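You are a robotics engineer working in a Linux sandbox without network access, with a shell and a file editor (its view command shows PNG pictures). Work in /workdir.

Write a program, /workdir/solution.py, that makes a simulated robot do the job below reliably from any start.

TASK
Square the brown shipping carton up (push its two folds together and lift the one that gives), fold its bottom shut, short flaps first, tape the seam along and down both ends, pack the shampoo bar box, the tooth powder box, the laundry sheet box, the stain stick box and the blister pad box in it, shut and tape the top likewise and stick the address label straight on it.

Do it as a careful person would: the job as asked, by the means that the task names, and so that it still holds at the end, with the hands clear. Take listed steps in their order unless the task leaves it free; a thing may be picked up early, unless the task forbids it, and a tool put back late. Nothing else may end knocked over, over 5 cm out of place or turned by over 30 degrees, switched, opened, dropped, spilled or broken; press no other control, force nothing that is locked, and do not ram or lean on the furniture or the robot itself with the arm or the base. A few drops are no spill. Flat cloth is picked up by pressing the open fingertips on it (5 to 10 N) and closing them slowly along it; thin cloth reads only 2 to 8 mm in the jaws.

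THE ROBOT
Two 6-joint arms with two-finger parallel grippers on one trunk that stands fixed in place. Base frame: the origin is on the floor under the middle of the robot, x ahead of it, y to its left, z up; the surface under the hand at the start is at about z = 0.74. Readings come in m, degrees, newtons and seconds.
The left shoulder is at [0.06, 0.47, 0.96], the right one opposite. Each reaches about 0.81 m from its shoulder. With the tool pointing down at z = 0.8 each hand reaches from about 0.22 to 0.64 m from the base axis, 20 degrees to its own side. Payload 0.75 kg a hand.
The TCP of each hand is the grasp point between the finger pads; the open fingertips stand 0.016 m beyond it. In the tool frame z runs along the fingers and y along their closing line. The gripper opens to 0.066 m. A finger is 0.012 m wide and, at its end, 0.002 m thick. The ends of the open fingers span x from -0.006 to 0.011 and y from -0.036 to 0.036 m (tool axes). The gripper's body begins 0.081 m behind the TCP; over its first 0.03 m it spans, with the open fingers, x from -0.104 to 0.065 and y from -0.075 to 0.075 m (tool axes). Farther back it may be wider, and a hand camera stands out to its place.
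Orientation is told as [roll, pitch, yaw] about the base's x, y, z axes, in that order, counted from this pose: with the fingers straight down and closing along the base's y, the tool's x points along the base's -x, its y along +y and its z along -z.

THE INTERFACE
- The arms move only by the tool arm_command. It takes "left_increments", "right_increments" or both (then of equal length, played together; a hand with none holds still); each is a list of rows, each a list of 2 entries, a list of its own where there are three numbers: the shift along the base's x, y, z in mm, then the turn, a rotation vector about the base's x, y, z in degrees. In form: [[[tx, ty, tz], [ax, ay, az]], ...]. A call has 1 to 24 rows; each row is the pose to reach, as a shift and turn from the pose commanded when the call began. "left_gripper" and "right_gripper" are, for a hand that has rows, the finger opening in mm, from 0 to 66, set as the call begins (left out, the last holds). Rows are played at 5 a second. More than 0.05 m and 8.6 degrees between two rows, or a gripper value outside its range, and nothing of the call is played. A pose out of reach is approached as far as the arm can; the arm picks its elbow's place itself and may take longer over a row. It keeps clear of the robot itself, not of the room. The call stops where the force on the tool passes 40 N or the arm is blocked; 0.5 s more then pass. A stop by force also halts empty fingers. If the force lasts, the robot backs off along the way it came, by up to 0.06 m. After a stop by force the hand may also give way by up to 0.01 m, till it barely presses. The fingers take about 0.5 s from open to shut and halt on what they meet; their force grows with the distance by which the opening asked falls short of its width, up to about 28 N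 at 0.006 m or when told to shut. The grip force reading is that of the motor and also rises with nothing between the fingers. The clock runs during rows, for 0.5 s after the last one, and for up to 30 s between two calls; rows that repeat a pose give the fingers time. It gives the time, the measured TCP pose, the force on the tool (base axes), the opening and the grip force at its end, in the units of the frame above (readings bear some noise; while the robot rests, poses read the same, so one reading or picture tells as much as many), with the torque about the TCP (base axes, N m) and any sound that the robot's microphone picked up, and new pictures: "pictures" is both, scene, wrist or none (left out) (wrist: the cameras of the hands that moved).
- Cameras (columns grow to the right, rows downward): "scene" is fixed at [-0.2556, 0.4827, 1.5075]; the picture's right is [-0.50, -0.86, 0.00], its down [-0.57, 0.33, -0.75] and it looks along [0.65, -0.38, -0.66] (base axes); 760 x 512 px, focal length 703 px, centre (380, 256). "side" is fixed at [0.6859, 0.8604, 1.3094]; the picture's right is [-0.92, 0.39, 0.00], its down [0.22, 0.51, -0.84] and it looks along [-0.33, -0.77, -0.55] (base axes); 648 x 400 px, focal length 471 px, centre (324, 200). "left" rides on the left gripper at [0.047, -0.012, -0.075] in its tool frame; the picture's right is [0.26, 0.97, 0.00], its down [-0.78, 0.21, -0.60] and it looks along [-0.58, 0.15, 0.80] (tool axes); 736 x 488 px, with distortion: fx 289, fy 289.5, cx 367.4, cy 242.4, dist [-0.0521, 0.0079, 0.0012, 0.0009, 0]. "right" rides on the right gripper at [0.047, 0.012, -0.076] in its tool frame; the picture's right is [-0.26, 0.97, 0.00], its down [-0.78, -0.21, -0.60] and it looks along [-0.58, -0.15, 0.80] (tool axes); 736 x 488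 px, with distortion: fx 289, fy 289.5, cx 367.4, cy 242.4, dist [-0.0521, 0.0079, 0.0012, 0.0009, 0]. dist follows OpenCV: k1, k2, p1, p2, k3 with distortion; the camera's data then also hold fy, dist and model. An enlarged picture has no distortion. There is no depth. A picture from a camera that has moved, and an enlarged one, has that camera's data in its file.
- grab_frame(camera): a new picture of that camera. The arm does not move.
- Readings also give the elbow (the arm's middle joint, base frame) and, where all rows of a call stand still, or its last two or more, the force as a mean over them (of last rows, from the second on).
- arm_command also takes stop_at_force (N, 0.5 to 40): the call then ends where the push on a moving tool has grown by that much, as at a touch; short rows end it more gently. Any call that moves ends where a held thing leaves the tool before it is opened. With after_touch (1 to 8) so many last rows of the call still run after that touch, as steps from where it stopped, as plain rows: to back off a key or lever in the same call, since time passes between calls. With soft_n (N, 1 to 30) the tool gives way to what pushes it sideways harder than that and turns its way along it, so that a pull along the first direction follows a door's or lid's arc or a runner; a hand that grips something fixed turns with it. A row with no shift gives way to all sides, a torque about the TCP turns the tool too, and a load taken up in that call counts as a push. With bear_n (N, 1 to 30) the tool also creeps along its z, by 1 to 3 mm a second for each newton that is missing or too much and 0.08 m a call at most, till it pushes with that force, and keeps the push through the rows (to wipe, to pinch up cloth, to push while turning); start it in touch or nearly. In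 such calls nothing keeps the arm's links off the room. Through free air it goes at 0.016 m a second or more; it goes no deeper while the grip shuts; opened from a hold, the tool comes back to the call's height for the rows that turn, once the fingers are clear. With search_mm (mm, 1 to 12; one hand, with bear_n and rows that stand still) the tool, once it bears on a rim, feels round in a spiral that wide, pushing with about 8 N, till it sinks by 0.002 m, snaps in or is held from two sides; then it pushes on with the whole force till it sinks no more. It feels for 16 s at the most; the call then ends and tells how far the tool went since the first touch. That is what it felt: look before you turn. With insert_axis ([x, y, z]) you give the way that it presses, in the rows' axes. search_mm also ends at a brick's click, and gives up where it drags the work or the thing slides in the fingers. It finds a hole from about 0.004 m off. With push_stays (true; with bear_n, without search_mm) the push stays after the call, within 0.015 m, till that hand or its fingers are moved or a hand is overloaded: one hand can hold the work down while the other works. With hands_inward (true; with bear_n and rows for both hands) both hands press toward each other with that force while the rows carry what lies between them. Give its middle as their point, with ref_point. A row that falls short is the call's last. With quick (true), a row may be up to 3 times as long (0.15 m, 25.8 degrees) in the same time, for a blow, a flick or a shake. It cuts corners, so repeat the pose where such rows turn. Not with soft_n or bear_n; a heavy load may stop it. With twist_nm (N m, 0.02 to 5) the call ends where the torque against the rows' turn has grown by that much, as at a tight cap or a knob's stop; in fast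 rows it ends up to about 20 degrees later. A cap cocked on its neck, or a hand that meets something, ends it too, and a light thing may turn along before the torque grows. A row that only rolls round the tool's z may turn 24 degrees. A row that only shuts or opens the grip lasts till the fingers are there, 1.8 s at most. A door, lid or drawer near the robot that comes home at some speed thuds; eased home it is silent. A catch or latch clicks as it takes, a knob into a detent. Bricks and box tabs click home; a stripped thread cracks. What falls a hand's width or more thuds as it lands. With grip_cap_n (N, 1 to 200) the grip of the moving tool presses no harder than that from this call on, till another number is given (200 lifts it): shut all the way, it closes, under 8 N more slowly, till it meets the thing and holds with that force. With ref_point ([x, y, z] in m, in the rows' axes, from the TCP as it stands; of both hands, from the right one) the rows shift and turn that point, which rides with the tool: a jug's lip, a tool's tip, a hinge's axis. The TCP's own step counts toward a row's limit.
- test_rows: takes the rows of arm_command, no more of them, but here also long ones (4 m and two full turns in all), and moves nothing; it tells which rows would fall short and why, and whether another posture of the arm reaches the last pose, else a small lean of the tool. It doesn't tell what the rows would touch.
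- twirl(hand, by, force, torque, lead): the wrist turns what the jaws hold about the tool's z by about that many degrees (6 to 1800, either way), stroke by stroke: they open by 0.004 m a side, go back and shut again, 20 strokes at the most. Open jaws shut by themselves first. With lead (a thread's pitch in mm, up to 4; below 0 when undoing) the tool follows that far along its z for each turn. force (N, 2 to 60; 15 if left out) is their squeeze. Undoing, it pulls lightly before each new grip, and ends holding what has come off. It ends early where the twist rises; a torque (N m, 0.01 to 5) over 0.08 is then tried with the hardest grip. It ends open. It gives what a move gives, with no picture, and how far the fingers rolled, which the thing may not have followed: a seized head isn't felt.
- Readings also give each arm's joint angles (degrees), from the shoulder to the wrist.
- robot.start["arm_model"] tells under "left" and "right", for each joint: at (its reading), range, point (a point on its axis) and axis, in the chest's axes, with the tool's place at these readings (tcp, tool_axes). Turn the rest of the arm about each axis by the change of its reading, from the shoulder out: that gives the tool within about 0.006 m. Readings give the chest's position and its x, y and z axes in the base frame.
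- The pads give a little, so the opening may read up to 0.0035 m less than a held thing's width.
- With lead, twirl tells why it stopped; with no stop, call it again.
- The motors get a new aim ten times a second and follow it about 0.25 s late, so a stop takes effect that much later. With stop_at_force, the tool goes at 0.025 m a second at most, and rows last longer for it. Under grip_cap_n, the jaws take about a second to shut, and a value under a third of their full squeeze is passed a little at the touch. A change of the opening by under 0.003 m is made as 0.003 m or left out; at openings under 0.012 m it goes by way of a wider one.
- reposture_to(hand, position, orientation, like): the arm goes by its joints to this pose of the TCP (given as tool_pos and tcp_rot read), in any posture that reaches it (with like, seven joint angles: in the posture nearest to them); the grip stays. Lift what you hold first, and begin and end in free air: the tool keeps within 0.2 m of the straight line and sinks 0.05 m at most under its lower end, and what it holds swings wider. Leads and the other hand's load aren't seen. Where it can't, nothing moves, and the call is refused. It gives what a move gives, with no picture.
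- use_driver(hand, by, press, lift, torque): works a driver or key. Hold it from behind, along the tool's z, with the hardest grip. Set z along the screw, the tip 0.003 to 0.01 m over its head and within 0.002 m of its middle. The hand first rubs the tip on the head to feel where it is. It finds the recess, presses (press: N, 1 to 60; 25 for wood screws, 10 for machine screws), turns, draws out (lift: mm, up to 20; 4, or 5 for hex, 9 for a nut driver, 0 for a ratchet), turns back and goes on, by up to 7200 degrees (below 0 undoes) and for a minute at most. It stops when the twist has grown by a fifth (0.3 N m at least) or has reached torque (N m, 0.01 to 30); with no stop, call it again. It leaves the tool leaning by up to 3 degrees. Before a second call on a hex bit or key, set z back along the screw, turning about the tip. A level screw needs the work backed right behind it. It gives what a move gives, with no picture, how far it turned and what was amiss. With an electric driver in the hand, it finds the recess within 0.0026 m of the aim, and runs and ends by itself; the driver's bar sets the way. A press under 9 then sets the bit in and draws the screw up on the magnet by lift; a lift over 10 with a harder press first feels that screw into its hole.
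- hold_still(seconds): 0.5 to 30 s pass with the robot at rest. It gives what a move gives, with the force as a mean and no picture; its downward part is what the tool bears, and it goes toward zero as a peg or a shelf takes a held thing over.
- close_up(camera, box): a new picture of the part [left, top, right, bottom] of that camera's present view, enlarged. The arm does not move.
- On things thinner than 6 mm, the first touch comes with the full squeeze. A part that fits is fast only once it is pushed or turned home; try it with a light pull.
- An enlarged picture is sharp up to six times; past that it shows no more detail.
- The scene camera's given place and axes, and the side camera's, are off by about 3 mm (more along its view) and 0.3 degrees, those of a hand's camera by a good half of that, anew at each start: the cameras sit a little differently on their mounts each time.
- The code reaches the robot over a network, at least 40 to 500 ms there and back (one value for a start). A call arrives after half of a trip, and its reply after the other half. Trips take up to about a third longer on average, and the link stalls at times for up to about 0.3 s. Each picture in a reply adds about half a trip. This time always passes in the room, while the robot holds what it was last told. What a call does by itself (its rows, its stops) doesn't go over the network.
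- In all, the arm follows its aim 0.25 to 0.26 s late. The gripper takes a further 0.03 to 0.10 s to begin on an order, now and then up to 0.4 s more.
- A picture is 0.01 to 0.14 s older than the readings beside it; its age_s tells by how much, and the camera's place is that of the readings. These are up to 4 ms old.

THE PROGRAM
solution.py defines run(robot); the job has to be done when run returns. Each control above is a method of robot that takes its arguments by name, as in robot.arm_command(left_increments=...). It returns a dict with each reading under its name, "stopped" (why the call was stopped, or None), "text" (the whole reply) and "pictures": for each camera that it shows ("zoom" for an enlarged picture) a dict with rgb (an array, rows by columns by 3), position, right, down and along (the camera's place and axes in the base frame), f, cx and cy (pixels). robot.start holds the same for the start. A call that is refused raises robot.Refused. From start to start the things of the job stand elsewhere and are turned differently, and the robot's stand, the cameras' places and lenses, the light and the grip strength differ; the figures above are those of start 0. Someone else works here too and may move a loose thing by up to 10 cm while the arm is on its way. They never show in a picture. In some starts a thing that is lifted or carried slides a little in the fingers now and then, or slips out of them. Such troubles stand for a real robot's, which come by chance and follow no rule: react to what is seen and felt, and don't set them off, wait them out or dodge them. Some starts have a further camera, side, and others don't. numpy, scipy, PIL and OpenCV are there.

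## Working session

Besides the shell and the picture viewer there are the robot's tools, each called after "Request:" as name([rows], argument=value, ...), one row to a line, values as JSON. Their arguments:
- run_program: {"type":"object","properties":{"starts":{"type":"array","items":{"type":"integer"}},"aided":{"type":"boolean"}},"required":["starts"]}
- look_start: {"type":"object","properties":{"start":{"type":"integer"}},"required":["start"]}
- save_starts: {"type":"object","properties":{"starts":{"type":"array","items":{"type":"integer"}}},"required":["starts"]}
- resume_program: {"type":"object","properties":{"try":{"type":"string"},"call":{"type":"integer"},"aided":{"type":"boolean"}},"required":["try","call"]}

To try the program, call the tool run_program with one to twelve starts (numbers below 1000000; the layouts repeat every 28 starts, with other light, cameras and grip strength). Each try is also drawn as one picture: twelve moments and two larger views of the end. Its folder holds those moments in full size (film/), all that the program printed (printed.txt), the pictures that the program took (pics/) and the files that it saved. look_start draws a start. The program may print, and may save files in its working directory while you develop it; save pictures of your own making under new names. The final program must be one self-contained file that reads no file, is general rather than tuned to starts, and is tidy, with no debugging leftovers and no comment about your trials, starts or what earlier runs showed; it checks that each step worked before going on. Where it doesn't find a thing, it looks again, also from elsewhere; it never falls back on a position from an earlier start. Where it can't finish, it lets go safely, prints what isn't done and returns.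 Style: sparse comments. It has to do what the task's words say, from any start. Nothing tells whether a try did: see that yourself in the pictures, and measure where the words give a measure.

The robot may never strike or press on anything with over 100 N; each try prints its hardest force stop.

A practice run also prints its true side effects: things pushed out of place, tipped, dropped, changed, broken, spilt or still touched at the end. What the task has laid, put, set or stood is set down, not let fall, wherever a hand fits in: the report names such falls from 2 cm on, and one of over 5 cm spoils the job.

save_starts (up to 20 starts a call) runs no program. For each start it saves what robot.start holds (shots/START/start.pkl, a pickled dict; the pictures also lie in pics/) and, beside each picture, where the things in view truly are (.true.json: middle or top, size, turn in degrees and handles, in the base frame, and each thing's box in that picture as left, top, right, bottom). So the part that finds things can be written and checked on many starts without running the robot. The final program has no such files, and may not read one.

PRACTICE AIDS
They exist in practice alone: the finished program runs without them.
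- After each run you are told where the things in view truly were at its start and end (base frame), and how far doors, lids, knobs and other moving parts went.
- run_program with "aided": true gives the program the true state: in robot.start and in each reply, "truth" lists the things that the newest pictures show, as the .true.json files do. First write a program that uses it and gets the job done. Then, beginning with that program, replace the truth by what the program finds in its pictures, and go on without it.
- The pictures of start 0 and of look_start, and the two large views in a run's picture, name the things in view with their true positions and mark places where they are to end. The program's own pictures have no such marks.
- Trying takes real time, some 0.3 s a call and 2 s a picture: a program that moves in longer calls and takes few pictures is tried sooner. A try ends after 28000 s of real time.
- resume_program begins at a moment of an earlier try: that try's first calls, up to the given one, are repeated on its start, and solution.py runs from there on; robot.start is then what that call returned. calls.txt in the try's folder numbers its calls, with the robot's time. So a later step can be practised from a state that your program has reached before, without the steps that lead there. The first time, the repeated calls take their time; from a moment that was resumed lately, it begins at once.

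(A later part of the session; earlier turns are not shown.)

```bash
cd /workdir; cat src/e_fit.py src/f_carton.py src/g_calib.py src/h_job.py src/i_square.py exp/dev.py
```

```text
def refine(residuals, x, spread, scale, rounds=3):
    """Robust Gauss-Newton fit of x, held near 0 by its spread."""
    x = np.array(x, float)
    for _ in range(rounds):
        r = residuals(x)
        J = np.column_stack([(residuals(x + 0.01 * d) - r) / 0.01 for d in np.eye(len(x))])
        step = np.zeros(len(x))
        for _ in range(5):
            w = 1 / (1 + ((r + J @ step) / scale) ** 2) / scale ** 2
            H = J.T @ (J * w[:, None]) + np.diag(spread ** -2.0)
            step = -np.linalg.solve(H, J.T @ (w * r) + x / spread ** 2)
        x += step
    return x, np.sqrt(np.diag(np.linalg.inv(H)))


def tones(view):
    """Per pixel: log of red over blue, of red over green, and of the brightness."""
    if not hasattr(view, "tones"):
        f = np.log(cv2.GaussianBlur(view.rgb.astype(np.float32), (0, 0), 0.6) + 6)
        view.tones = np.dstack([f[..., 0] - f[..., 2], f[..., 0] - f[..., 1], f.mean(2)])
    return view.tones


def find_edges(view, camera, points, along, outward, reach, face):
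    """Look across each model edge for where the colour `face` ends. Gives which were found, the pixels and normals."""
    px = view.project(points, camera)
    t = view.project(points + 1e-3 * along, camera) - px
    t /= np.linalg.norm(t, axis=1)[:, None] + 1e-9
    n = np.column_stack([t[:, 1], -t[:, 0]])
    n *= np.sign(((view.project(points + 1e-3 * outward, camera) - px) * n).sum(1))[:, None]
    s = np.arange(-reach - 3, reach + 3.1, 0.5)
    line = px[:, None] + s[None, :, None] * n[:, None]
    profile = np.mean([view.sample(tones(view), line + k * t[:, None]) for k in (-1, 0, 1)], 0)
    f = np.dstack([profile[..., 0], np.exp(profile[..., 2] - face[2])])
    inside = (np.abs(profile[:, :-6] - face) < (0.15, 0.07, 0.5)).all(2)
    step = np.linalg.norm(f[:, 6:] - f[:, :-6], axis=2) * inside * np.exp(-0.5 * (s[3:-3] / reach) ** 2)
    k, rows = step.argmax(1), np.arange(len(px))
    fine = np.linalg.norm(f[:, 4:-2] - f[:, 2:-4], axis=2)
    w = np.maximum(fine - 0.3 * fine[rows, k][:, None], 0) * (np.abs(np.arange(step.shape[1]) - k[:, None]) <= 3)
    found = px + ((w * s[3:-3]).sum(1) / (w.sum(1) + 1e-9))[:, None] * n
    good = (step[rows, k] > 0.2) & (view.sample(tones(view), (found + 7 * n)[None])[0, :, 2] > face[2] - 0.9)
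    return np.nonzero(good)[0], found[good], n[good]
TABLE = 0.74
LONG, SHORT, CARD = 0.24, 0.17, 0.0035
HALF_LONG, HALF_SHORT, FLAP = 0.051, 0.047, 0.086
HALF = 0.1366
FRONT, RIGHT, BACK, LEFT = range(4)


def sincos(degrees):
    return np.sin(np.radians(degrees)), np.cos(np.radians(degrees))


class Carton:
    """The opened carton. Its x runs along the long walls, its z toward the flaps being worked on."""

    def __init__(self, pose, corner=90.0):
        self.pose, self.corner = pose, corner

    def hinge(self, k, end=1):
        """A flap's crease: x along it, y out of the carton, z along the unfolded flap."""
        sin, cos = sincos(self.corner)
        side = 1 if k in (RIGHT, BACK) else -1
        if k in (FRONT, BACK):
            p, out = side * SHORT / 2 * vec(cos, sin, 0) + end * HALF_LONG * Z, side * Y
        else:
            p, out = side * LONG / 2 * X + end * HALF_SHORT * Z, side * vec(sin, -cos, 0)
        return self.pose @ Pose(p, aim(end * Z, out))

    def flap(self, k, angle, end=1):
        return self.hinge(k, end) @ Pose(vec(0, 0, 0), rot(X, angle))
def flat_outline(slots):
    """Points on the rim of the flat carton's upper face, with the rim's direction and its outward side."""
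    left, slot, right, gap = -LONG / 2, SHORT - LONG / 2, SHORT + LONG / 2, 0.0025
    at = lambda u, w: vec(u, w, 0.0068 + 0.0059 * min((u - left) / SHORT, 1))
    sides = [(at(left, -0.045), at(left, 0.045), -X, 5), (at(right, -0.045), at(right, 0.045), X, 5)]
    for s in (1, -1):
        near, short, long = s * 0.055, s * 0.1338, s * 0.1366
        sides += [(at(left + gap, short), at(slot - gap, short), s * Y, 8), (at(slot + gap, long), at(right - gap, long), s * Y, 14),
                  (at(left + gap, near), at(left + gap, short), -X, 5), (at(right - gap, near), at(right - gap, long), X, 5)]
        if slots:
            sides += [(at(slot - gap, near), at(slot - gap, short), X, 4), (at(slot + gap, near), at(slot + gap, long), -X, 4)]
    rows = [(p, unit(b - a), out) for a, b, out, n in sides for p in np.linspace(a, b, n + 2)[1:-1]]
    return [np.array(column) for column in zip(*rows)]


def calibrate(views, flat):
    """Fit the joints' zero errors, the hand cameras' mounts and the flat carton's pose to pictures of the carton."""
    arms = sorted({v.arm for v in views if v.arm}, key=lambda arm: arm.name)
    spread = np.r_[8, 8, 1.5, [1.2, 0.7, 0.5, 3.5, 1.2, 3.5, 1.2, 1.2, 1.2, 0.2, 0.2, 0.2] * len(arms), [2, 2, 3, 0.2, 0.2, 0.2] * sum(not v.arm for v in views)]
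    shift = lambda y: Pose(y[:3] / 1000, from_rotvec(y[3:6]))
    carton = lambda x: flat @ Pose(vec(x[0], x[1], 0) / 1000, rot(Z, x[2]))
    bent = [v.q + v.arm.FLEX * v.arm.chain.torques(v.q) if v.arm else None for v in views]

    def cameras(x):
        rest = iter(x[3 + 12 * len(arms):].reshape(-1, 6))
        for v, q in zip(views, bent):
            if v.arm:
                y = x[3 + 12 * arms.index(v.arm):]
                yield v.arm.chain.forward(q + y[:6]) @ v.mount @ shift(y[6:12])
            else:
                yield v.pose @ shift(next(rest))

    x = np.zeros(len(spread))
    for reach in (45, 30, 18, 10, 5, 3):
        points, along, outward = flat_outline(reach <= 5)
        place, seen = carton(x), []
        for v, camera in zip(views, cameras(x)):
            inner = v.sample(tones(v), v.project(place @ (0.6 * points + 0.4 * points.mean(0)), camera)[None])[0]
            face = np.median(inner[inner[:, 2] > np.percentile(inner[:, 2], 85) - 0.5], 0)
            seen.append(find_edges(v, camera, place @ points, along @ place.R.T, outward @ place.R.T, reach, face))

        def residuals(x):
            rim = carton(x) @ points
            return np.concatenate([((v.project(rim[k], camera) - px) * n).sum(1) for v, camera, (k, px, n) in zip(views, cameras(x), seen)])

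        x, doubt = refine(residuals, x, spread, max(reach / 4, 0.8), 2)
    for k, arm in enumerate(arms):
        arm.offset, arm.lens = x[3 + 12 * k:][:6], shift(x[3 + 12 * k + 6:])
        arm.let_be()
    return carton(x), np.mean(np.abs(residuals(x)) < 1.5), doubt
class Job(Machine):
    def calibrate(self, flat):
        """Look at the flat carton from several postures to learn where the hands truly are."""
        views, middle = list(self.fixed.values()), flat @ vec(SHORT / 2, 0, 0)
        for x, y, z, roll in ((0.33, 0.14, 0.96, -30), (0.27, 0.32, 0.94, -100), (0.47, 0.28, 0.94, -95), (0.52, 0.38, 0.94, 105)):
            poses = []
            for side in (1, -1):
                p = vec(x, side * y, z)
                d = unit(middle - p)
                poses.append(Pose(p, rot(d, side * roll) @ aim(d, np.cross(Z, d)) @ rot(Y, 17)))
            self.swing(*poses, rest=1)
            for arm in self.arms.values():
                arm.learn()
                views.append(self.hand_view(arm))
        return calibrate(views, flat)
def hand(azimuth, dip, roll=0.0):
    """Tool axes for fingers pointing that way. Roll 0: jaws level, camera mount up; 180: mount down."""
    z = toward(azimuth, dip)
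    return rot(z, roll) @ aim(z, toward(azimuth + 90))


def tip_at(p, R, x=0.0025, y=0.0):
    return Pose(p - R @ vec(x, y, 0.016), R)


class Squaring(Job):
    def square(self, flat, over=135):
        left, right = self.left, self.right
        e, yaw, jaws = flat.R[:, 0], heading(flat.R[:, 0]), 0.022
        left.point, right.point = vec(0.0075, 0, 0.016), vec(0.0025, -jaws / 2, 0.016)
        stop = lambda p, dip=66: tip_at(p, hand(yaw, dip, 180), 0.0075)
        hook = lambda p, dip=76: tip_at(p, hand(yaw + 180, dip, 90), 0.0025, -jaws / 2)
        arc = lambda angle: SHORT * (sincos(angle)[1] * e + sincos(angle)[0] * Z)
        heel, toe = flat @ vec(-LONG / 2, 0, 0.0041), flat @ vec(LONG / 2 + SHORT, 0, 0.002)
        self.swing(stop(heel - 0.012 * e + 0.09 * Z), hook(toe + 0.006 * e + 0.09 * Z), grip={"left": 60, "right": 1000 * jaws})
        self.move(stop(heel - 0.012 * e + 0.012 * Z), hook(toe + 0.006 * e + 0.018 * Z), speed=0.1)
        self.settle(left, right, within=0.002, tries=1)
        self.feel(left, right, first=0.012, reach=0.03)
        heel[2], toe[2] = left.tip[2], right.tip[2] + 0.0066
        log('touch', r1([heel[2] - TABLE - 0.0041, toe[2] - TABLE - 0.0086], 1000))
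        for rise, force in ((0, 13), (-0.001, 16), (0.001, 16)):
            self.move(stop(heel - 0.012 * e + 0.0015 * Z), hook(toe + 0.006 * e + rise * Z), speed=0.04)
            self.settle(right, within=0.0007, tries=1)
            self.move(stop(heel + 0.0005 * Z), hook(toe + rise * Z), speed=0.02)
            self.move(push={"left": 7 * e - 2 * Z, "right": -7 * e})
            log('heights', r1([left.tip[2] - heel[2] + 0.0041, right.tip[2] - toe[2] + 0.0086], 1000))
            span = (right.tip - left.tip) @ e
            self.move(right=hook(toe + arc(10) - arc(2)), speed=0.04, push={"left": force * e - 2 * Z, "right": -force * e})
            self.move(right=hook(toe + arc(21) - arc(2)), speed=0.05, push={"left": 8 * e - 2 * Z, "right": -8 * e})
            shrunk = span - (right.tip - left.tip) @ e
            log('shrunk', r1(shrunk, 1000))
            if 0.007 < shrunk < 0.02 or self.mock:
                break
            self.move(right=hook(toe + 0.002 * Z), speed=0.06, push={"left": 2 * e, "right": -2 * e})
            self.move(push={"left": 0, "right": 0})
        else:
            raise Trouble("the carton did not open")
        shift = ((left.tip - heel) @ e) * e
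        heel, pivot = heel + shift + 0.0007 * Z, toe + shift - arc(2)
        slid = lambda angle: min(0.13, (arc(21) - arc(angle)) @ e) * e
        for angles, force in ((np.linspace(21, 45, 5), 4), (np.linspace(45, 84, 7), 3)):
            line = unit(pivot + arc(angles[-1]) - heel)
            self.move([stop(heel + slid(t), np.interp(t, [50, 84], [66, 58])) for t in angles[1:]],
                      [hook(pivot + slid(t) + arc(t), np.interp(t, [21, 84], [76, 70])) for t in angles[1:]],
                      speed=0.07, push={"left": force * e, "right": -force * line})
        angle = np.degrees(np.arccos((SHORT + (right.tip - left.tip) @ e - span) / SHORT))
        log('angle', r1(angle))
        self.move(push={"right": -2 * e})
        self.feel(right, first=0.003, reach=0.015)
        depth = -right.lag[2]
        pivot = right.tip - arc(angle) - 0.006 * Z
        self.move([left.goal], [hook(pivot + arc(angle), 70)], speed=0.03)
        away = left.goal.moved(-0.02 * e + 0.003 * Z)
        self.move(away, speed=0.04, push={"left": 0})
        self.move(away.moved(-0.22 * away.R[:, 2]))
        for t0, t1 in ((angle, 100), (100, 115), (115, over)):
            self.move(right=[hook(pivot + arc(t), 70) for t in np.linspace(t0, t1, 5)[1:]], speed=0.06)
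        self.move(right=[hook(pivot + arc(t) * (1 + (over - t) / 500), 70) for t in np.linspace(over, 95, 7)[1:]], speed=0.06, push={"right": 0})
        self.move(right=right.goal.moved(0.03 * Z + 0.03 * e))

    def stand(self, tube, place):
        """Pinch the lying tube by its upper flap, hang it up and set it on its top flaps."""
        arm = self.right
        arm.point = vec(0, 0, 0)
        grasp = Pose(vec(0, CARD / 2, FLAP - 0.016), rot(Y, 30) @ aim(-Z, -Y))
        held = lambda carton, bend: carton.flap(BACK, -bend) @ grasp
        start, end = held(tube, 18), held(place, 0)
        back = 0.05 * tube.pose.R[:, 2]
        self.move(right=arm.goal.moved(0.07 * Z))
        self.swing(right=start.moved(back + 0.11 * Z), grip={"right": 55})
        self.move(right=[start.moved(back - 0.016 * Z), start.moved(-0.016 * Z)], speed=0.12)
        self.move(right=start, grip={"right": 0}, speed=0.03, rest=3)
        leg = place.flap(FRONT, 0, -1) @ vec(0, 0, FLAP)
        tilted = lambda angle, bend: held(place, bend).turned(place.pose.R[:, 0], angle, leg)
        hung = tilted(22, 16).moved(0.015 * Z)
        path = [start.blend(hung, s).moved(0.05 * np.sin(np.pi * s) ** 0.5 * Z) for s in np.linspace(0.02, 1, 12)]
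        self.move(right=[start.moved(0.02 * Z)] + path, speed=0.12, turn=25)
        self.move(right=[tilted(22, 16), tilted(11, 8), end.moved(-0.001 * Z)], speed=0.06)
        self.move(grip={"right": 40}, rest=2)
        self.move(right=arm.goal.moved(0.05 * Z - 0.03 * Y))
import json, pickle, time
T0 = time.time()
LOG = open('log.txt', 'w')
def log(*a):
    print(*a, file=LOG, flush=True)
np.set_printoptions(precision=4, suppress=True, linewidth=200)
def r1(v, k=1): return np.round(np.array(v) * k, 1).tolist()
LAYOUTS = {0: [-0.26, 0.48, 1.51], 1: [0.11, 1.27, 2.07], 2: [-0.04, 0.58, 1.73], 3: [0.04, 1.01, 1.65], 4: [0.13, 0.43, 1.66], 5: [0.12, 1.05, 1.7], 6: [0.34, 0.76, 1.49], 7: [-0.44, -0.71, 1.77], 8: [0.35, -0.58, 1.67], 9: [0.5, 0.89, 1.54], 10: [0.86, 1.16, 1.67], 11: [0.75, 0.91, 1.9], 12: [0.16, 0.5, 1.71], 13: [0.32, 0.78, 1.42], 14: [0.24, 0.76, 1.47], 15: [0.21, 0.94, 1.38], 16: [-0.01, 1.51, 1.87], 17: [0.19, 0.57, 1.73], 18: [0.08, -0.73, 1.54], 19: [0.33, -0.48, 1.72], 20: [0.14, 0.85, 1.39], 21: [-0.03, 1.41, 1.94], 22: [0.17, -0.74, 1.52], 23: [-0.56, -0.65, 1.73], 24: [-0.14, -0.66, 1.67], 25: [0.82, -0.57, 1.59], 26: [0.02, 0.6, 1.63], 27: [0.31, 1.0, 1.43]}
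def layout(robot):
    p = robot.start['pictures']['scene']['position']
    return min(LAYOUTS, key=lambda k: norm(p - LAYOUTS[k]))
CAL = {12: ([1.2, -3.0, 0.0], -0.1, [[-0.6, -0.5, -0.2, 2.9, -1.1, -0.7], [1.3, 0.6, -0.1, -2.7, -0.6, 4.5]]), 15: ([-10.7, 8.2, 0.0], 0.7, [[-0.2, -0.5, 0.3, -2.6, 3.0, -1.8], [0.6, -0.9, 0.3, 1.3, -1.1, 0.7]]), 23: ([-2.0, -0.9, 0.0], -0.5, [[0.1, -0.3, -0.1, 0.8, -0.3, -2.1], [1.5, -0.7, 0.2, -4.6, 0.0, 1.8]]), 9: ([-3.6, -2.6, 0.0], -0.5, [[-0.6, -0.9, 0.4, 3.3, -0.3, 0.8], [1.4, -0.6, 0.3, -4.6, 0.4, -1.4]]), 2: ([1.7, 0.7, 0.0], -0.4, [[-1.0, -0.4, 0.3, 3.1, -1.9, 1.7], [1.5, -0.4, -0.2, -3.4, -0.8, 2.0]]), 22: ([1.8, 2.6, 0.0], -0.3, [[1.1, -0.3, 0.1, -2.8, -1.7, 1.7], [-0.0, -0.5, -0.4, 0.9, -0.8, 5.3]]), 26: ([-2.5, -5.7, 0.0], -0.0, [[-0.2, -0.5, -0.4, 3.2, -0.8, 1.6], [-0.9, -0.9, 0.5, 1.4, 1.1, -0.3]]), 5: ([-0.6, -1.4, 0.0], -0.4, [[-0.3, -0.4, -0.2, 2.4, -0.8, 1.9], [-2.1, -1.1, 0.3, 5.0, 0.8, 2.2]]), 21: ([-5.8, 4.7, 0.0], 0.4, [[0.6, -0.6, 0.5, -3.5, 0.8, 2.1], [0.2, -1.2, 0.8, 1.0, -1.5, 1.6]])}
class Spy:
    def __init__(s, robot): s.r = robot; s.start = robot.start; s.Refused = robot.Refused; s.n = 0; s.truth = {}; s.last = robot.start; s.rec = []; s.note(robot.start)
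    def note(s, r):
        for t in r.get('truth') or []: s.truth[t['name'].replace('brown shipping carton', 'C').strip()] = t
        if 'left_tool_pos' in r: s.last = r
    def __getattr__(s, name):
        def f(**k):
            r = getattr(s.r, name)(**k); s.n += 1; s.note(r)
            s.rec.append((name, k, {a: b for a, b in r.items() if a not in ('pictures', 'text')}))
            return r
        return f
class Dev(Squaring):
    def __init__(s, robot):
        s.mock = getattr(robot, 'mock', False) is True
        super().__init__(Spy(robot)); s.truth = s.robot.truth; s.states = {}; s.keep = {}; s.err = (vec(0, 0, 0), 0)
        s.base = 0
        if len(s.fixed) < 2:
            for cam in ('scene', 'side'): s.fixed[cam] = View(s.robot.grab_frame(camera=cam)['pictures'][cam])
    def show(s, tag='', hands=HANDS):
        r = s.robot.last
        out = '[%d] %s t=%.1f rt=%.0f %s' % (s.robot.n, tag, r['t'], time.time() - T0, r.get('stopped') or '')
        for h in hands:
            a = s.arms[h]; p = a.pose
            out += ' | %s %s d=%s r=%s F=%s w=%.1f q=%s' % (h[0], np.round(p.p * 1000).astype(int).tolist(), r1(-a.lag, 1000), r1(rotvec(p.R @ a.goal.R.T)), np.round(r[h + '_ft_force']).astype(int).tolist(), a.width * 1000, np.round(a.q).astype(int).tolist())
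        out += ' # ' + s.state()
        extra = [l for l in r['text'].split('\n') if l and not l.startswith(('left_', 'right_', 'chest', 't:', 'stop', 'truth')) and 'joints allow' not in l]
        if extra: out += ' || ' + ' | '.join(extra)[:200]
        log(out.replace(', ', ' '))
        s.states[s.robot.n] = s.freeze()
    def move(s, left=None, right=None, tag='', **k):
        ok = super().move(left, right, **k)
        s.show(tag, [h for h, p in zip(HANDS, (left, right)) if p is not None or h in (k.get('grip') or {}) or h in (k.get('push') or {})])
        return ok
    def reposture(s, arm, *a, **k):
        super().reposture(arm, *a, **k); s.show('reposture', [arm.name])
    def snap(s, cam='scene', at=None, half=0.25):
        if at is None or cam not in s.fixed: r = s.robot.grab_frame(camera=cam)
        else:
            v = s.fixed[cam]; u, w = v.project(at); hh = v.f[0] * half / norm(v.pose.p - at); hw = hh * v.size[0] / v.size[1]
            r = s.robot.close_up(camera=cam, box=[int(max(0, u - hw)), int(max(0, w - hh)), int(min(v.size[0], u + hw)), int(min(v.size[1], w + hh))])
        log('[%d] picture' % s.robot.n, cam)
    def state(s):
        T = s.truth
        out = ' '.join('%s=%s' % (''.join(w[0] for w in k.split()[1:]), t['now']) for k, t in sorted(T.items()) if k.startswith('C ') and 'now' in t and k not in ('C back wall', 'C right wall') and abs(t['now']) > 0.45)
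        if 'C' in T: t = T['C']; out += ' C=%s/%d/%d' % (np.round(np.array(t['centre']) * 1000).astype(int).tolist(), t['yaw'], t.get('tilt', 0))
        return out
    @property
    def theta(s): return s.truth['C left wall']['now']
    def true_flat(s):
        th = s.truth
        if 'C' in th: t = th['C']; return Pose([*t['centre'][:2], 0.74], rot(Z, t['yaw']))
        t = th['C left wall']; R = rot(Z, heading(t['axis']) + 90); return Pose(vec(*t['centre'][:2], 0.74) + 0.035 * R[:, 0], R)
    def cal(s):
        F0 = s.true_flat()
        if s.mock:
            globals()['calibrate'] = lambda v, f: (f, 1, 0)
        F, ok, doubt = s.calibrate(F0)
        log('cal', r1(F.p - F0.p, 1000), r1(heading(F.R[:, 0]) - heading(F0.R[:, 0])), round(ok, 2), [r1(a.offset) for a in s.arms.values()])
        return F
    def cached(s, n):
        dp, dy, offs = CAL[n]
        for a, o in zip(s.arms.values(), offs): a.offset = vec(*o); a.let_be()
        s.left.drift[1], s.right.drift[1] = 0.13, 0.38
        s.err = (vec(*dp) / 1000, dy)
        return s.flat()
    def flat(s):
        F = s.true_flat()
        return F.moved(s.err[0]).turned(Z, s.err[1])
    def done(s):
        pickle.dump(s.robot.rec, open('rec.pkl', 'wb')); pickle.dump(s.states, open('states.pkl', 'wb'))
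    def freeze(s):
        def plain(v):
            if isinstance(v, Pose): return ('Pose', v.p.tolist(), v.R.tolist())
            if isinstance(v, np.ndarray): return ('arr', v.tolist())
            if isinstance(v, dict): return {k: plain(x) for k, x in v.items()}
            if isinstance(v, (list, tuple)): return [plain(x) for x in v]
            return v.item() if isinstance(v, np.generic) else v
        arms = {h: {k: v for k, v in vars(a).items() if k not in ('chain', 'told', 'q', 'width', 'force')} for h, a in s.arms.items()}
        return plain(dict(arms=arms, keep=s.keep, n=s.robot.n, truth=s.truth))
    def thaw(s, state):
        def back(v):
            if isinstance(v, tuple): return Pose(v[1], v[2]) if v[0] == 'Pose' else np.array(v[1])
            if isinstance(v, dict): return {k: back(x) for k, x in v.items()}
            return [back(x) for x in v] if isinstance(v, list) else v
        state = back(state)
        for h, a in s.arms.items(): vars(a).update(state['arms'][h])
        s.keep, s.robot.n = state['keep'], state['n'] + s.robot.n
        for k, v in state['truth'].items(): s.truth.setdefault(k, v)
    def seen(s):
        s.fresh = {}
        for cam in s.fixed:
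            r = s.robot.grab_frame(camera=cam)
            for t in r.get('truth') or []:
                if 'carton' in t['name']: s.fresh[t['name'].replace('brown shipping carton', 'C').strip()] = t
    def t_carton(s, guess, bottom=True):
        """Fit the carton's true pose to the parts in view."""
        if s.mock: return guess
        s.seen(); T = s.fresh; names = ['front', 'right', 'back', 'left']
        th = next((t['now'] if 'back' not in k else 180 - t['now'] for k, t in T.items() if k.endswith('wall')), s.theta)
        def make(x): return Carton(Pose(guess.pose.p + x[:3], from_rotvec(x[3:]) @ guess.pose.R), th)
        def res(x):
            c, out = make(x), []
            for k, n in enumerate(names):
                t = T.get('C' if k == 0 else 'C %s wall' % n)
                if t: out += list(c.hinge(k) @ vec(0, CARD / 2, -(HALF_SHORT if k % 2 else HALF_LONG)) - t['centre'])
                for end, w in ((1, 'bottom'), (-1, 'top')):
                    t = T.get('C %s %s flap' % (n, w))
                    if t: out += list(c.flap(k, t['now'], end) @ vec(0, CARD / 2, FLAP / 2) - t['centre'])
            return np.r_[out, x[3:] * 1e-6]
        f = least_squares(res, np.zeros(6), x_scale=[.001] * 3 + [1] * 3); c = make(f.x)
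        log('carton', r1(c.pose.p, 1000), 'yaw', r1(heading(c.pose.R[:, 0])), 'z', np.round(c.pose.R[:, 2], 2), 'th', th, 'parts', len(T), 'res', r1(np.abs(f.fun).max(), 1000), s.state())
        c.pose = c.pose.moved(s.err[0])
        return c
```

```bash
cd /workdir; cat exp/geo.py exp/gun.py exp/e13.py exp/e14.py exp/e15.py exp/e16.py exp/e17.py exp/e18.py exp/e19.py; ls tools; cat build.sh tools/ckpt.py tools/lg.sh tools/zm.sh
```

```text
HAND_BOXES=[((0,0,-0.1055),(0.03,0.075,0.0245)),((-0.067,0,-0.11),(0.037,0.028,0.029)),((0.047,0,-0.098),(0.018,0.03,0.017)),((0,0,-0.175),(0.03,0.035,0.045))]
def box_points(c,h,step=0.015):
    g=np.stack(np.meshgrid(*[np.linspace(-a,a,int(2*a/step)+2) for a in h]),-1).reshape(-1,3)
    return g[(np.abs(np.abs(g)-h)<1e-9).any(1)]+c
BODY=np.vstack([box_points(*b) for b in HAND_BOXES])
def finger_points(w,lo=0.0):
    out=[]
    for s in(1,-1):
        for t in np.arange(lo,0.098,0.008):
            for x in(-0.0025-0.3*min(t,0.05),0.0025,0.0075+0.3*min(t,0.05)):
                for y in(w/2+0.05*t,w/2+0.002+0.36*min(t,0.07)): out.append((x,s*y,0.016-t))
    return np.array(out)
def box_gap(points,pose,half):
    q=np.abs(pose.inv()@points)-half
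    return (np.linalg.norm(np.maximum(q,0),axis=1)+np.minimum(q.max(1),0)).min()
def plates(c,angles,legs=True):
    out={}
    for k,n in enumerate('frbl'):
        w=(SHORT if k%2 else LONG)/2; h=HALF_SHORT if k%2 else HALF_LONG
        out[n+'w']=(c.hinge(k)@Pose([0,CARD/2,-h]),vec(w,CARD/2,h))
        out[n+'f']=(c.flap(k,angles[k])@Pose([0,CARD/2,FLAP/2]),vec(w-0.0025,CARD/2,FLAP/2))
    return out
def clear(pose,w,things,lo=0.02):
    b,f=pose@BODY,pose@finger_points(w,lo)
    gb=min((box_gap(b,*t),n) for n,t in things.items()); gf=min((box_gap(f,*t),n) for n,t in things.items())
    return 'body %d %s fing %d %s'%(gb[0]*1000,gb[1],gf[0]*1000,gf[1])
def hand_gap(a,b,wa=0,wb=0):
    pa,pb=a@np.vstack([BODY,finger_points(wa)]),b@np.vstack([BODY,finger_points(wb)])
    g=min(min(box_gap(pa,b@Pose(c),h),box_gap(pb,a@Pose(c),h)) for c,h in HAND_BOXES)
    fa,fb=a@finger_points(wa),b@finger_points(wb)
    return min(g,np.linalg.norm(fa[:,None]-fb[None],axis=2).min())
ROLLER=vec(0.1415,-0.0505,0)
def gun_at(p,s,pitch):
    t=toward(s); R=np.column_stack([-Z,-t,np.cross(Z,t)]); R=rot(np.cross(Z,t),90-pitch)@R
    return Pose(p-R@ROLLER,R)
def t_gun(d,o,t):
    g=d.truth.get('red tape gun')
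    if d.mock or not g: return ''
    c=np.array(g['centre'])+d.err[0]; h=np.array(g['handles'][0])-g['centre']; tt=-toward(g['yaw']); tt*=np.sign(tt@t)
    p=np.degrees(np.arctan2(h[2],h@tt))+9.9; G=gun_at(vec(0,0,0),heading(tt),p); r=c-G.p
    n=np.cross(Z,t); r=r+n*np.sin(np.radians(g['tilt']-90))*0
    return 'roller u=%.1f h=%.1f lat=%.1f pitch=%.0f yaw=%.0f tilt=%d'%((r-o)@t*1000,(r-o)[2]*1000,(r-o)@n*1000,p,wrap(heading(tt)-heading(t)),g['tilt'])
def pushers(c,ks,phi,r,s=0.0,out=0.0,dip=56,up=0,azs=(-75,75)):
    poses=[]
    for k,az in zip(ks,azs):
        f=c.flap(k,phi)
        poses.append(tip_at(f@vec(-s,CARD+out+0.003*sincos(phi)[1],r)+up*Z,hand(az,dip,155 if k%2 else 130),0.0025))
    return poses
def sides(c,ks): return sorted(ks,key=lambda k:-c.hinge(k).p[1])
def fork(c,k,phi,az,dip,sign,skew=35,r=0.06,w=0.06,out=0,up=0):
    f=c.flap(k,phi); h=c.hinge(k); z=toward(az,dip)
    way=-sincos(skew)[1]*h.R[:,0]-sincos(skew)[0]*h.R[:,1]
    y=unit(np.cross(z,np.cross(way,Z))); y*=np.sign(y@way)
    s=0.0895+w*(y@h.R[:,0])
    B=f@vec(-s,CARD+0.003,r)+up*Z+out*(0.82*h.R[:,1]-0.57*h.R[:,0])
    return tip_at(B,aim(z,sign*y),0.0025,-sign*w/2)
def run(robot):
    d=Dev(robot); d.err=(vec(-0.0036,-0.0026,0),0)
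    try:
        d.thaw(STATES[9]) if not d.mock else d.square(d.cached(9),137)
        F=Pose([0.447,0.091,0.74],rot(Z,-94))
        tube=d.t_carton(Carton(Pose(F@vec(0.155,0,0.085),np.column_stack([F.R[:,0],Z,-F.R[:,1]])),73))
        place=Carton(Pose([0.39,-0.02,TABLE+HALF],rot(Z,-92)),tube.corner)
        d.stand(tube,place)
        for a in d.arms.values(): a.point=vec(0.0025,0,0.016)
        c=d.t_carton(place)
        if c.pose.R[2,2]<0.95: return
        ks=sides(c,(LEFT,RIGHT))
        def at(th): return Carton(c.pose@Pose(vec(0,0,0),rot(Z,-(th-c.corner)*0.35)),th)
        forks=lambda c,phi,**k:[fork(c,kk,phi,*o,**k) for kk,o in zip(ks,((-100,70,-1),(55,66,-1)))]
        d.swing(*forks(c,0,out=0.03,up=0.06),grip={'left':60,'right':60}); d.move(*forks(c,0,out=0.025))
        d.move(*forks(at(90),0),speed=0.03,tag='square'); c=at(90)
        last=0
        for top in(12,30,60):
            d.move(*zip(*[forks(c,p) for p in np.linspace(last,top,4)]),speed=0.04,tag='fork %d'%top); last=top
        d.snap('scene',c.pose.p,0.25)
        d.move(*forks(c,20,out=0.02),speed=0.06); d.move(*forks(c,20,out=0.03,up=0.06))
        c=d.t_carton(c); r=0.06
        d.swing(*pushers(c,ks,15,r,0,0.01,up=0.05),grip={'left':0,'right':0}); d.move(*pushers(c,ks,15,r,0,0.01))
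        def go(a,b,**k): d.move(*zip(*[pushers(c,ks,p,r,0,dip=np.interp(p,[0,90,135],[52,56,62])) for p in np.linspace(a,b,7)]),speed=0.06,tag='short %d'%b,**k)
        go(15,55); go(55,90); go(90,30); go(30,90,rest=20); go(90,30); go(30,135); d.snap('scene',c.pose.p,0.25); go(135,50)
        d.move(*[a.goal.moved(0.08*Z) for a in d.arms.values()])
        c=d.t_carton(c); d.snap('scene',c.pose.p,0.25)
        ks=(FRONT,BACK); az=(-75,60)
        d.move(*pushers(c,ks,-10,0.068,0,0.03,up=0.05,azs=az)); d.move(*pushers(c,ks,-10,0.068,0,0.02,azs=az))
        for a,b in((-10,15),(15,35),(35,60)):
            d.move(*zip(*[pushers(c,ks,p,0.068,azs=az) for p in np.linspace(a,b,4)]),speed=0.04,tag='long %d'%b)
        d.snap('scene',c.pose.p,0.25)
    finally: d.done()
def press(c,k,phi,r=0.055,s=0.0,out=0.0,dip=52,up=0,roll=180):
    return tip_at(c.flap(k,phi)@vec(-s,CARD+out+0.003*sincos(phi)[1],r)+up*Z,hand(heading(-c.hinge(k).R[:,1]),dip,roll),0.0025)
def fork(c,k,phi,z,y=CARD/2,x=0.068,dip=33):
    return c.flap(k,phi)@tip_at(vec(x,y,z),hand(180,dip,180),-0.0025)
def run(robot):
    d=Dev(robot); d.err=(vec(-0.0036,-0.0026,0),0)
    try:
        if not d.mock: d.thaw(STATES[9])
        c=d.t_carton(Carton(Pose([0.405,-0.028,TABLE+HALF],rot(Z,-104)),88))
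        both=lambda phi,**k:[press(c,kk,phi,**k) for kk in(LEFT,RIGHT)]
        def go(a,b,**k): d.move(*zip(*[both(p) for p in np.linspace(a,b,7)]),speed=0.06,tag='short %d'%b,**k)
        d.swing(*both(55,up=0.06),grip={'left':0,'right':0}); go(55,130); go(130,150); go(150,55)
        go(55,145); d.take(d.robot.hold_still(seconds=25)); go(145,55)
        d.move(press(c,LEFT,55,s=0.02),d.right.goal.moved(0.09*Z))
        d.swing(right=fork(c,BACK,0,0.11,-0.008),grip={'right':40})
        d.move(press(c,LEFT,100,s=0.02),fork(c,BACK,0,-0.008,-0.008),speed=0.08,tag='down')
        d.move(right=fork(c,BACK,0,-0.008),grip={'right':12},speed=0.02,rest=2,tag='narrow')
        for a,b in((0,20),(20,40),(40,60)):
            d.move(right=[fork(c,BACK,p,np.interp(p,[0,20,45],[-0.008,-0.006,0.003])) for p in np.linspace(a,b,4)],turn=20,tag='twist %d'%b)
        d.snap('scene',c.pose.p,0.2); d.snap('side',c.pose.p,0.2)
        lp=lambda phi,out=0,up=0: tip_at(c.flap(FRONT,phi)@vec(0.0,CARD+out+0.003*sincos(phi)[1],0.072)+up*Z,hand(-75,52,205))
        d.move([d.left.goal.moved(0.11*Z),lp(0,0.025,0.04),lp(0,0.025)])
        for a,b in((0,40),(40,90),(90,115)): d.move([lp(p) for p in np.linspace(a,b,5)],speed=0.05,tag='front %d'%b)
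        d.snap('scene',c.pose.p,0.2)
        d.move([lp(90)],speed=0.05); d.move(grip={'right':20}); d.move(right=d.right.goal.moved(-0.09*d.right.goal.R[:,2]),speed=0.08,tag='out')
        d.snap('scene',c.pose.p,0.2); c=d.t_carton(c)
    finally: d.done()
def fork(c,k,end,phi,z,y=CARD/2,x=0.068,dip=33,roll=180):
    return c.flap(k,phi)@tip_at(vec(end*x,y,z),hand(90+90*end,dip,roll),-0.0025)
def run(robot):
    d=Dev(robot); d.err=(vec(-0.0036,-0.0026,0),0)
    try:
        if not d.mock: d.thaw(STATES[9])
        c=d.t_carton(Carton(Pose([0.405,-0.028,TABLE+HALF],rot(Z,-104)),88))
        both=lambda *a,**k:[fork(c,kk,-1,*a,**k) for kk in(BACK,FRONT)]
        d.swing(*both(0,0.11,-0.008),grip={'left':40,'right':40})
        d.settle(d.left,d.right,within=0.002,tries=1)
        d.move(*both(0,-0.008,-0.008),speed=0.08,tag='down')
        d.move(*both(0,-0.008),grip={'left':12,'right':12},speed=0.02,rest=2,tag='narrow')
        at=lambda p: both(p,np.interp(p,[0,20,45,70,90],[-0.008,-0.006,0.003,0.025,0.05]),x=np.interp(p,[45,70,90],[0.068,0.09,0.10]))
        for a,b in((0,20),(20,45),(45,60),(60,75),(75,90)):
            d.move(*zip(*[at(p) for p in np.linspace(a,b,4)]),turn=20,speed=0.05,tag='twist %d'%b)
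            if b in (45,90): d.snap('scene',c.pose.p,0.22)
        d.move(*zip(*[both(p,0.05,x=0.10) for p in np.linspace(90,45,4)]),turn=25,speed=0.05,tag='back')
        d.move(*both(45,0.06,x=0.15),grip={'left':20,'right':20},speed=0.05,tag='out')
        d.move(*[a.goal.moved(0.08*Z) for a in d.arms.values()])
        d.snap('scene',c.pose.p,0.22); c=d.t_carton(c)
    finally: d.done()
ROLLER=vec(0.1415,-0.0505,0)
def gun_at(p,s,pitch):
    t=toward(s); R=np.column_stack([-Z,-t,np.cross(Z,t)]); R=rot(np.cross(Z,t),90-pitch)@R
    return Pose(p-R@ROLLER,R)
def lpush(c,k,side,phi,out=0,up=0,r=0.07):
    return tip_at(c.flap(k,phi)@vec(0,CARD+out+0.003*sincos(phi)[1],r)+up*Z,hand(-60 if side<0 else 70,60,0 if side<0 else 0))
def run(robot):
    d=Dev(robot); d.err=(vec(-0.0036,-0.0026,0),0); L,Rt=d.left,d.right
    try:
        if not d.mock: d.thaw(STATES[9])
        c=d.t_carton(Carton(Pose([0.404,-0.022,TABLE+HALF],rot(Z,-96)),90))
        top=lambda c,up=0: c.flap(BACK,22)@Pose(vec(0,CARD/2,FLAP-0.016+up),rot(Y,25)@aim(-Z,Y))
        d.swing(Pose([0.3,0.25,1.05],TOOL0),top(c,0.07),grip={'right':30}); d.move(right=top(c),speed=0.07); d.move(grip={'right':0},rest=3)
        to=Carton(Pose([0.39,-0.04,c.pose.p[2]+0.002],rot(Z,-30)))
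        d.move(right=[top(Carton(c.pose.blend(to.pose,s))) for s in np.linspace(0,1,8)],turn=25,tag='turn')
        d.move(grip={'right':25},rest=2); d.move(right=top(to,0.07)); c=d.t_carton(to)
        both=lambda *a,**k:[lpush(c,kk,s,*a,**k) for kk,s in((BACK,-1),(FRONT,1))]
        d.swing(*both(22,0.02,0.06),grip={'left':0,'right':0}); d.move(*both(22,0.012))
        for a,b in((22,40),(40,70),(70,100)):
            d.move(*zip(*[both(p) for p in np.linspace(a,b,4)]),speed=0.04,tag='long %d'%b)
        d.snap('scene',c.pose.p,0.22)
        d.move(*zip(*[both(p) for p in np.linspace(100,35,5)]),speed=0.06,tag='back')
        d.move(*[a.goal.moved(0.05*Z) for a in d.arms.values()])
        c=d.t_carton(c); e=c.pose.R[:,0]
        hold=lambda x,h: tip_at(c.pose@vec(x,0,HALF_LONG+CARD+h),hand(heading(e),58,0))
        d.swing(hold(-0.07,0.09),Pose([0.4,-0.3,1.0],TOOL0),grip={'left':66,'right':66}); d.robot.grab_frame(camera='right')
        d.move(hold(-0.07,0.0),speed=0.05,tag='hold'); d.move(push={'left':-8*Z},tag='hold')
        t=d.truth['red tape gun'] if not d.mock else dict(centre=[0.45,-0.27],yaw=5); log(t)
        G=Pose([*t['centre'][:2],0.769],rot(Z,t['yaw'])).moved(d.err[0])
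        grasp=lambda al: Pose([-0.075,-0.019,-0.003],aim(vec(np.cos(np.radians(al)),0,-np.sin(np.radians(al))),-Y))
        P=G@grasp(48); g=grasp(32)
        d.reposture(Rt,P.moved(0.13*Z))
        d.move(right=P.moved(0.03*Z)); d.settle(Rt,tries=1)
        d.move(right=P,speed=0.05)
        d.move(grip={'right':0},rest=3)
        Rt.load=[(-3.4*Z,g.inv()@vec(0.02,0,0))]
        d.move(right=P.moved(0.27*Z),speed=0.1,tag='lift')
        s=heading(-e); t=toward(s); o=c.pose@vec(0.11,0,HALF_LONG+CARD)
        T=lambda u,h,pitch: gun_at(o+u*t+(0.012+h)*Z,s,pitch)@g
        def look(): d.snap('scene',o+0.06*t+0.03*Z,0.14); d.snap('side',o+0.06*t+0.03*Z,0.14)
        p=40
        d.swing(right=T(0,0.08,p)); d.move(right=T(0,0.02,p),tag='above'); look()
        d.move(right=T(0,-0.015,p),speed=0.03,rest=3,tag='press'); look()
        d.move(right=T(0.05,-0.015,p),speed=0.04,tag='roll'); look()
        d.move(right=T(0.06,0.03,p),speed=0.04,tag='raise'); look()
    finally: d.done()
ROLLER=vec(0.1415,-0.0505,0)
def gun_at(p,s,pitch):
    t=toward(s); R=np.column_stack([-Z,-t,np.cross(Z,t)]); R=rot(np.cross(Z,t),90-pitch)@R
    return Pose(p-R@ROLLER,R)
def run(robot):
    d=Dev(robot); d.err=(vec(-0.0036,-0.0026,0),0); L,Rt=d.left,d.right
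    try:
        if not d.mock: d.thaw(STATES[9]); L.sent=L.sent.moved(vec(0.0059,-0.0011,0.013))
        c=d.t_carton(Carton(Pose([0.396,-0.024,TABLE+HALF],rot(Z,-33)),90)); e=c.pose.R[:,0]
        hold=lambda x,h,dip=33: tip_at(c.pose@vec(x,0,HALF_LONG+CARD+h),hand(heading(e),dip,0),0.0075)
        if d.mock: d.reposture(L,hold(-0.07,0,58)); d.reposture(Rt,Pose([0.496,-0.283,1.034],hand(8,48,180)))
        d.move(hold(-0.08,0),grip={'left':44},speed=0.05,turn=20,push={'left':-11*Z},tag='hold')
        g=Pose([-0.075,-0.016,-0.003],rot(Z,2.5)@aim(vec(np.cos(np.radians(31)),0,-np.sin(np.radians(31))),-Y))
        s=heading(-e); t=toward(s); o=c.pose@vec(0.12+CARD,0,HALF_LONG+CARD)
        T=lambda u,h,pitch: gun_at(o+u*t+h*Z,s,pitch)@g
        def look():
            d.snap('scene',o+0.06*t+0.0*Z,0.13)
            t_=d.truth.get('red tape gun'); log('gun',t_)
        d.swing(right=T(-0.05,0.03,78)); d.move(right=T(-0.04,-0.045,86),tag='beside'); d.settle(Rt,tries=1); look()
        d.move(right=T(-0.012,-0.045,86),speed=0.03,tag='touch'); d.move(push={'right':4*t},rest=3,tag='press'); look(); d.snap('side',o,0.13)
        d.move(right=T(-0.012,0.0,86),speed=0.03,tag='up'); look()
        d.move(right=[T(-0.012*sincos(a)[1],0.012*sincos(a)[0],86-a/5) for a in(30,60,90)],push={'right':-5*Z},speed=0.02,tag='edge'); look()
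        d.move(right=T(0.05,0.012,62),speed=0.03,tag='top'); look()
        d.move(right=T(0.055,0.04,62),speed=0.03,push={'right':0},tag='raise'); look(); d.snap('side',o,0.13)
    finally: d.done()
def run(robot):
    d=Dev(robot); d.err=(vec(-0.0036,-0.0026,0),0); L,Rt=d.left,d.right
    try:
        if not d.mock: d.thaw(STATES[9])
        c=d.t_carton(Carton(Pose([0.396,-0.024,TABLE+HALF],rot(Z,-33)),90)); e=c.pose.R[:,0]
        g=Pose([-0.075,-0.019,-0.003],aim(vec(np.cos(np.radians(31)),0,-np.sin(np.radians(31))),-Y))
        s=heading(-e); t=toward(s); o=c.pose@vec(0.12+CARD,0,HALF_LONG+0.002)
        T=lambda u,h,pitch: gun_at(o+u*t+h*Z,s,pitch)@g
        if d.mock: d.reposture(Rt,T(0.055,0.04,62))
        Rt.point=g.inv()@ROLLER
        def look():
            d.snap('scene',o+0.09*t+0.0*Z,0.13); log(t_gun(d,o,t))
        d.move(right=[T(0.02,0.03,70),T(0.02,0.012,70)],speed=0.04); look()
        d.move(push={'right':-12*Z},rest=3,tag='press'); look()
        d.move(right=T(0.07,0.012,70),speed=0.03,tag='roll'); look()
        d.move(L.goal.moved(0.03*Z+0.03*t),push={'left':0}); d.move(L.goal.moved(0.15*Y+0.03*Z))
        d.move(right=T(0.12,0.012,40),speed=0.03,turn=15,push={'right':-7*Z},tag='roll'); look()
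        d.move(right=T(0.17,0.012,15),speed=0.03,turn=15,push={'right':-7*Z},tag='roll'); look()
        d.move(right=T(0.10,0.012,15),speed=0.03,turn=15,tag='back'); look()
        d.move(right=T(0.05,0.012,60),speed=0.03,turn=15,tag='back'); look()
        d.move(right=T(0.05,0.09,60),speed=0.03,push={'right':0},tag='raise'); look()
    finally: d.done()
def run(robot):
    d=Dev(robot); d.err=(vec(-0.0036,-0.0026,0),0); L,Rt=d.left,d.right
    try:
        if not d.mock: d.thaw(STATES[9])
        c=d.t_carton(Carton(Pose([0.396,-0.024,TABLE+HALF],rot(Z,-32)),90)); e=c.pose.R[:,0]
        g=Pose([-0.075,-0.019,-0.003],aim(vec(np.cos(np.radians(31)),0,-np.sin(np.radians(31))),-Y))
        s=heading(-e); t=toward(s); o=c.pose@vec(0.12+CARD,0,HALF_LONG+0.003)
        T=lambda u,h,pitch: gun_at(o+u*t+h*Z,s,pitch)@g
        if d.mock: d.reposture(Rt,T(0.05,0.09,60)); d.reposture(L,Pose([0.29,0.19,1.007],hand(-32,33,0)))
        Rt.point=g.inv()@ROLLER; L.point=vec(-0.0025,0,0.016)
        def look(u=0.12):
            d.snap('scene',o+u*t,0.13); log(t_gun(d,o,t))
        hold=lambda h: tip_at(c.pose@vec(0,0.058,HALF_LONG+CARD+h),hand(-105,42,180),-0.0025)
        for h in(0.1,0.115,0.14): d.move(right=T(0.04,h,25),speed=0.03,tag='lift'); log(t_gun(d,o,t))
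        d.swing(hold(0.03),grip={'left':40}); d.move(hold(0),speed=0.04); d.move(push={'left':-14*Z},tag='hold')
        D=vec(-0.015,-0.07,0); d.move(hold(0).moved(D),speed=0.04,tag='drag')
        c=d.t_carton(Carton(c.pose.moved(D),90)); e=c.pose.R[:,0]; s=heading(-e); t=toward(s); o=c.pose@vec(0.12+CARD,0,HALF_LONG+0.003)
        d.move(right=[T(-0.05,0.05,70),T(-0.04,-0.065,97)],tag='beside'); d.settle(Rt,tries=1)
        d.move(right=T(-0.012,-0.065,97),speed=0.03,tag='touch'); log(t_gun(d,o,t))
        for f in(3,5,7): d.move(push={'right':f*t},rest=2,tag='press %d'%f); log(t_gun(d,o,t))
        for h in(-0.045,-0.025,-0.005): d.move(right=T(-0.012,h,97),speed=0.03,tag='up'); log(t_gun(d,o,t))
        d.snap('side',o,0.13)
        d.move(right=[T(-0.012*sincos(a)[1],0.012*sincos(a)[0],97-a/6) for a in(30,60,90)],push={'right':-12*Z+2*t},speed=0.02,tag='edge'); look(0.05)
        d.move(right=T(0.08,0.012,68),speed=0.04,tag='top'); log(t_gun(d,o,t))
        d.move(right=T(0.16,0.012,55),speed=0.04,tag='top'); look()
        d.move(right=T(0.24,0.012,42),speed=0.04,tag='top'); look(0.2)
        d.move(right=[T(0.247+0.012*sincos(a)[0],0.012*sincos(a)[1],42-a/7) for a in(30,60,90)],push={'right':-7*t-2*Z},speed=0.02,tag='edge'); look(0.24)
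        for h in(-0.03,-0.05,-0.07): d.move(right=T(0.259,h,28),speed=0.03,tag='down'); log(t_gun(d,o,t))
        look(0.24)
        d.move(right=T(0.28,-0.065,28),speed=0.03,push={'right':0},tag='off'); look(0.24)
        d.move(right=T(0.30,0.05,22),speed=0.05,tag='away'); look(0.24)
    finally: d.done()
an1.py
an2.py
an3.py
an4.py
an5.py
an6.py
an7.py
ckpt.py
d_cal.py
d_fork.py
d_gun.py
d_gun2.py
d_stand.py
d_tape.py
d_twist.py
felt.py
last.sh
layouts.py
layouts2.py
lg.sh
lib.py
mock.py
mont.py
pics.py
servo2.py
st.sh
stiff.py
t_cal.py
t_ik.py
tri.py
zm.sh
#!/bin/bash
# usage: build.sh exp/file.py  (dev build)
cd /workdir; for f in src/*.py exp/dev.py "$@"; do cat $f; echo; echo; done > solution.py; python3 -m py_compile solution.py
"""ckpt.py RUN START CALL [...] -> exp/state.py"""
import sys,pickle,glob
a=list(map(int,sys.argv[1:])); out={}
for r,s,c in zip(a[::3],a[1::3],a[2::3]):
    d=glob.glob('/workdir/runs/%03d_start%d*'%(r,s))[0]
    st=pickle.load(open(d+'/states.pkl','rb'))
    k=max(n for n in st if n<=c); x=st[k]; x['n']=c; out[s]=x; print(d,k)
open('/workdir/exp/state.py','w').write('STATES = %r\n'%out)
#!/bin/bash
# lg.sh run start tail [width] [sed-extra]
cd /workdir; r=$(printf "runs/%03d_start%d" $1 $2); echo $r; tail -5 $r/printed.txt; grep -v '] picture' $r/log.txt | sed -e 's/stopped in row \([0-9]* (.\).*measured one/STOP \1/' -e 's/ r=\[[^]]*\]//g' -e 's/ w=[0-9.]* q=\[[^]]*\]//g' -e 's/ rt=[0-9]*//' -e 's/  */ /g' -e "${5:-s/xxx//}" | tail -${3:-30} | cut -c1-${4:-220}
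#!/bin/bash
# zm.sh run start [cols] [scale] [glob]
cd /workdir; rm -f view/m.png; r=$(printf "runs/%03d_start%d" $1 $2); python tools/mont.py view/m.png ${3:-3} ${4:-0.6} $r/pics/${5:-*zoom}.png
```

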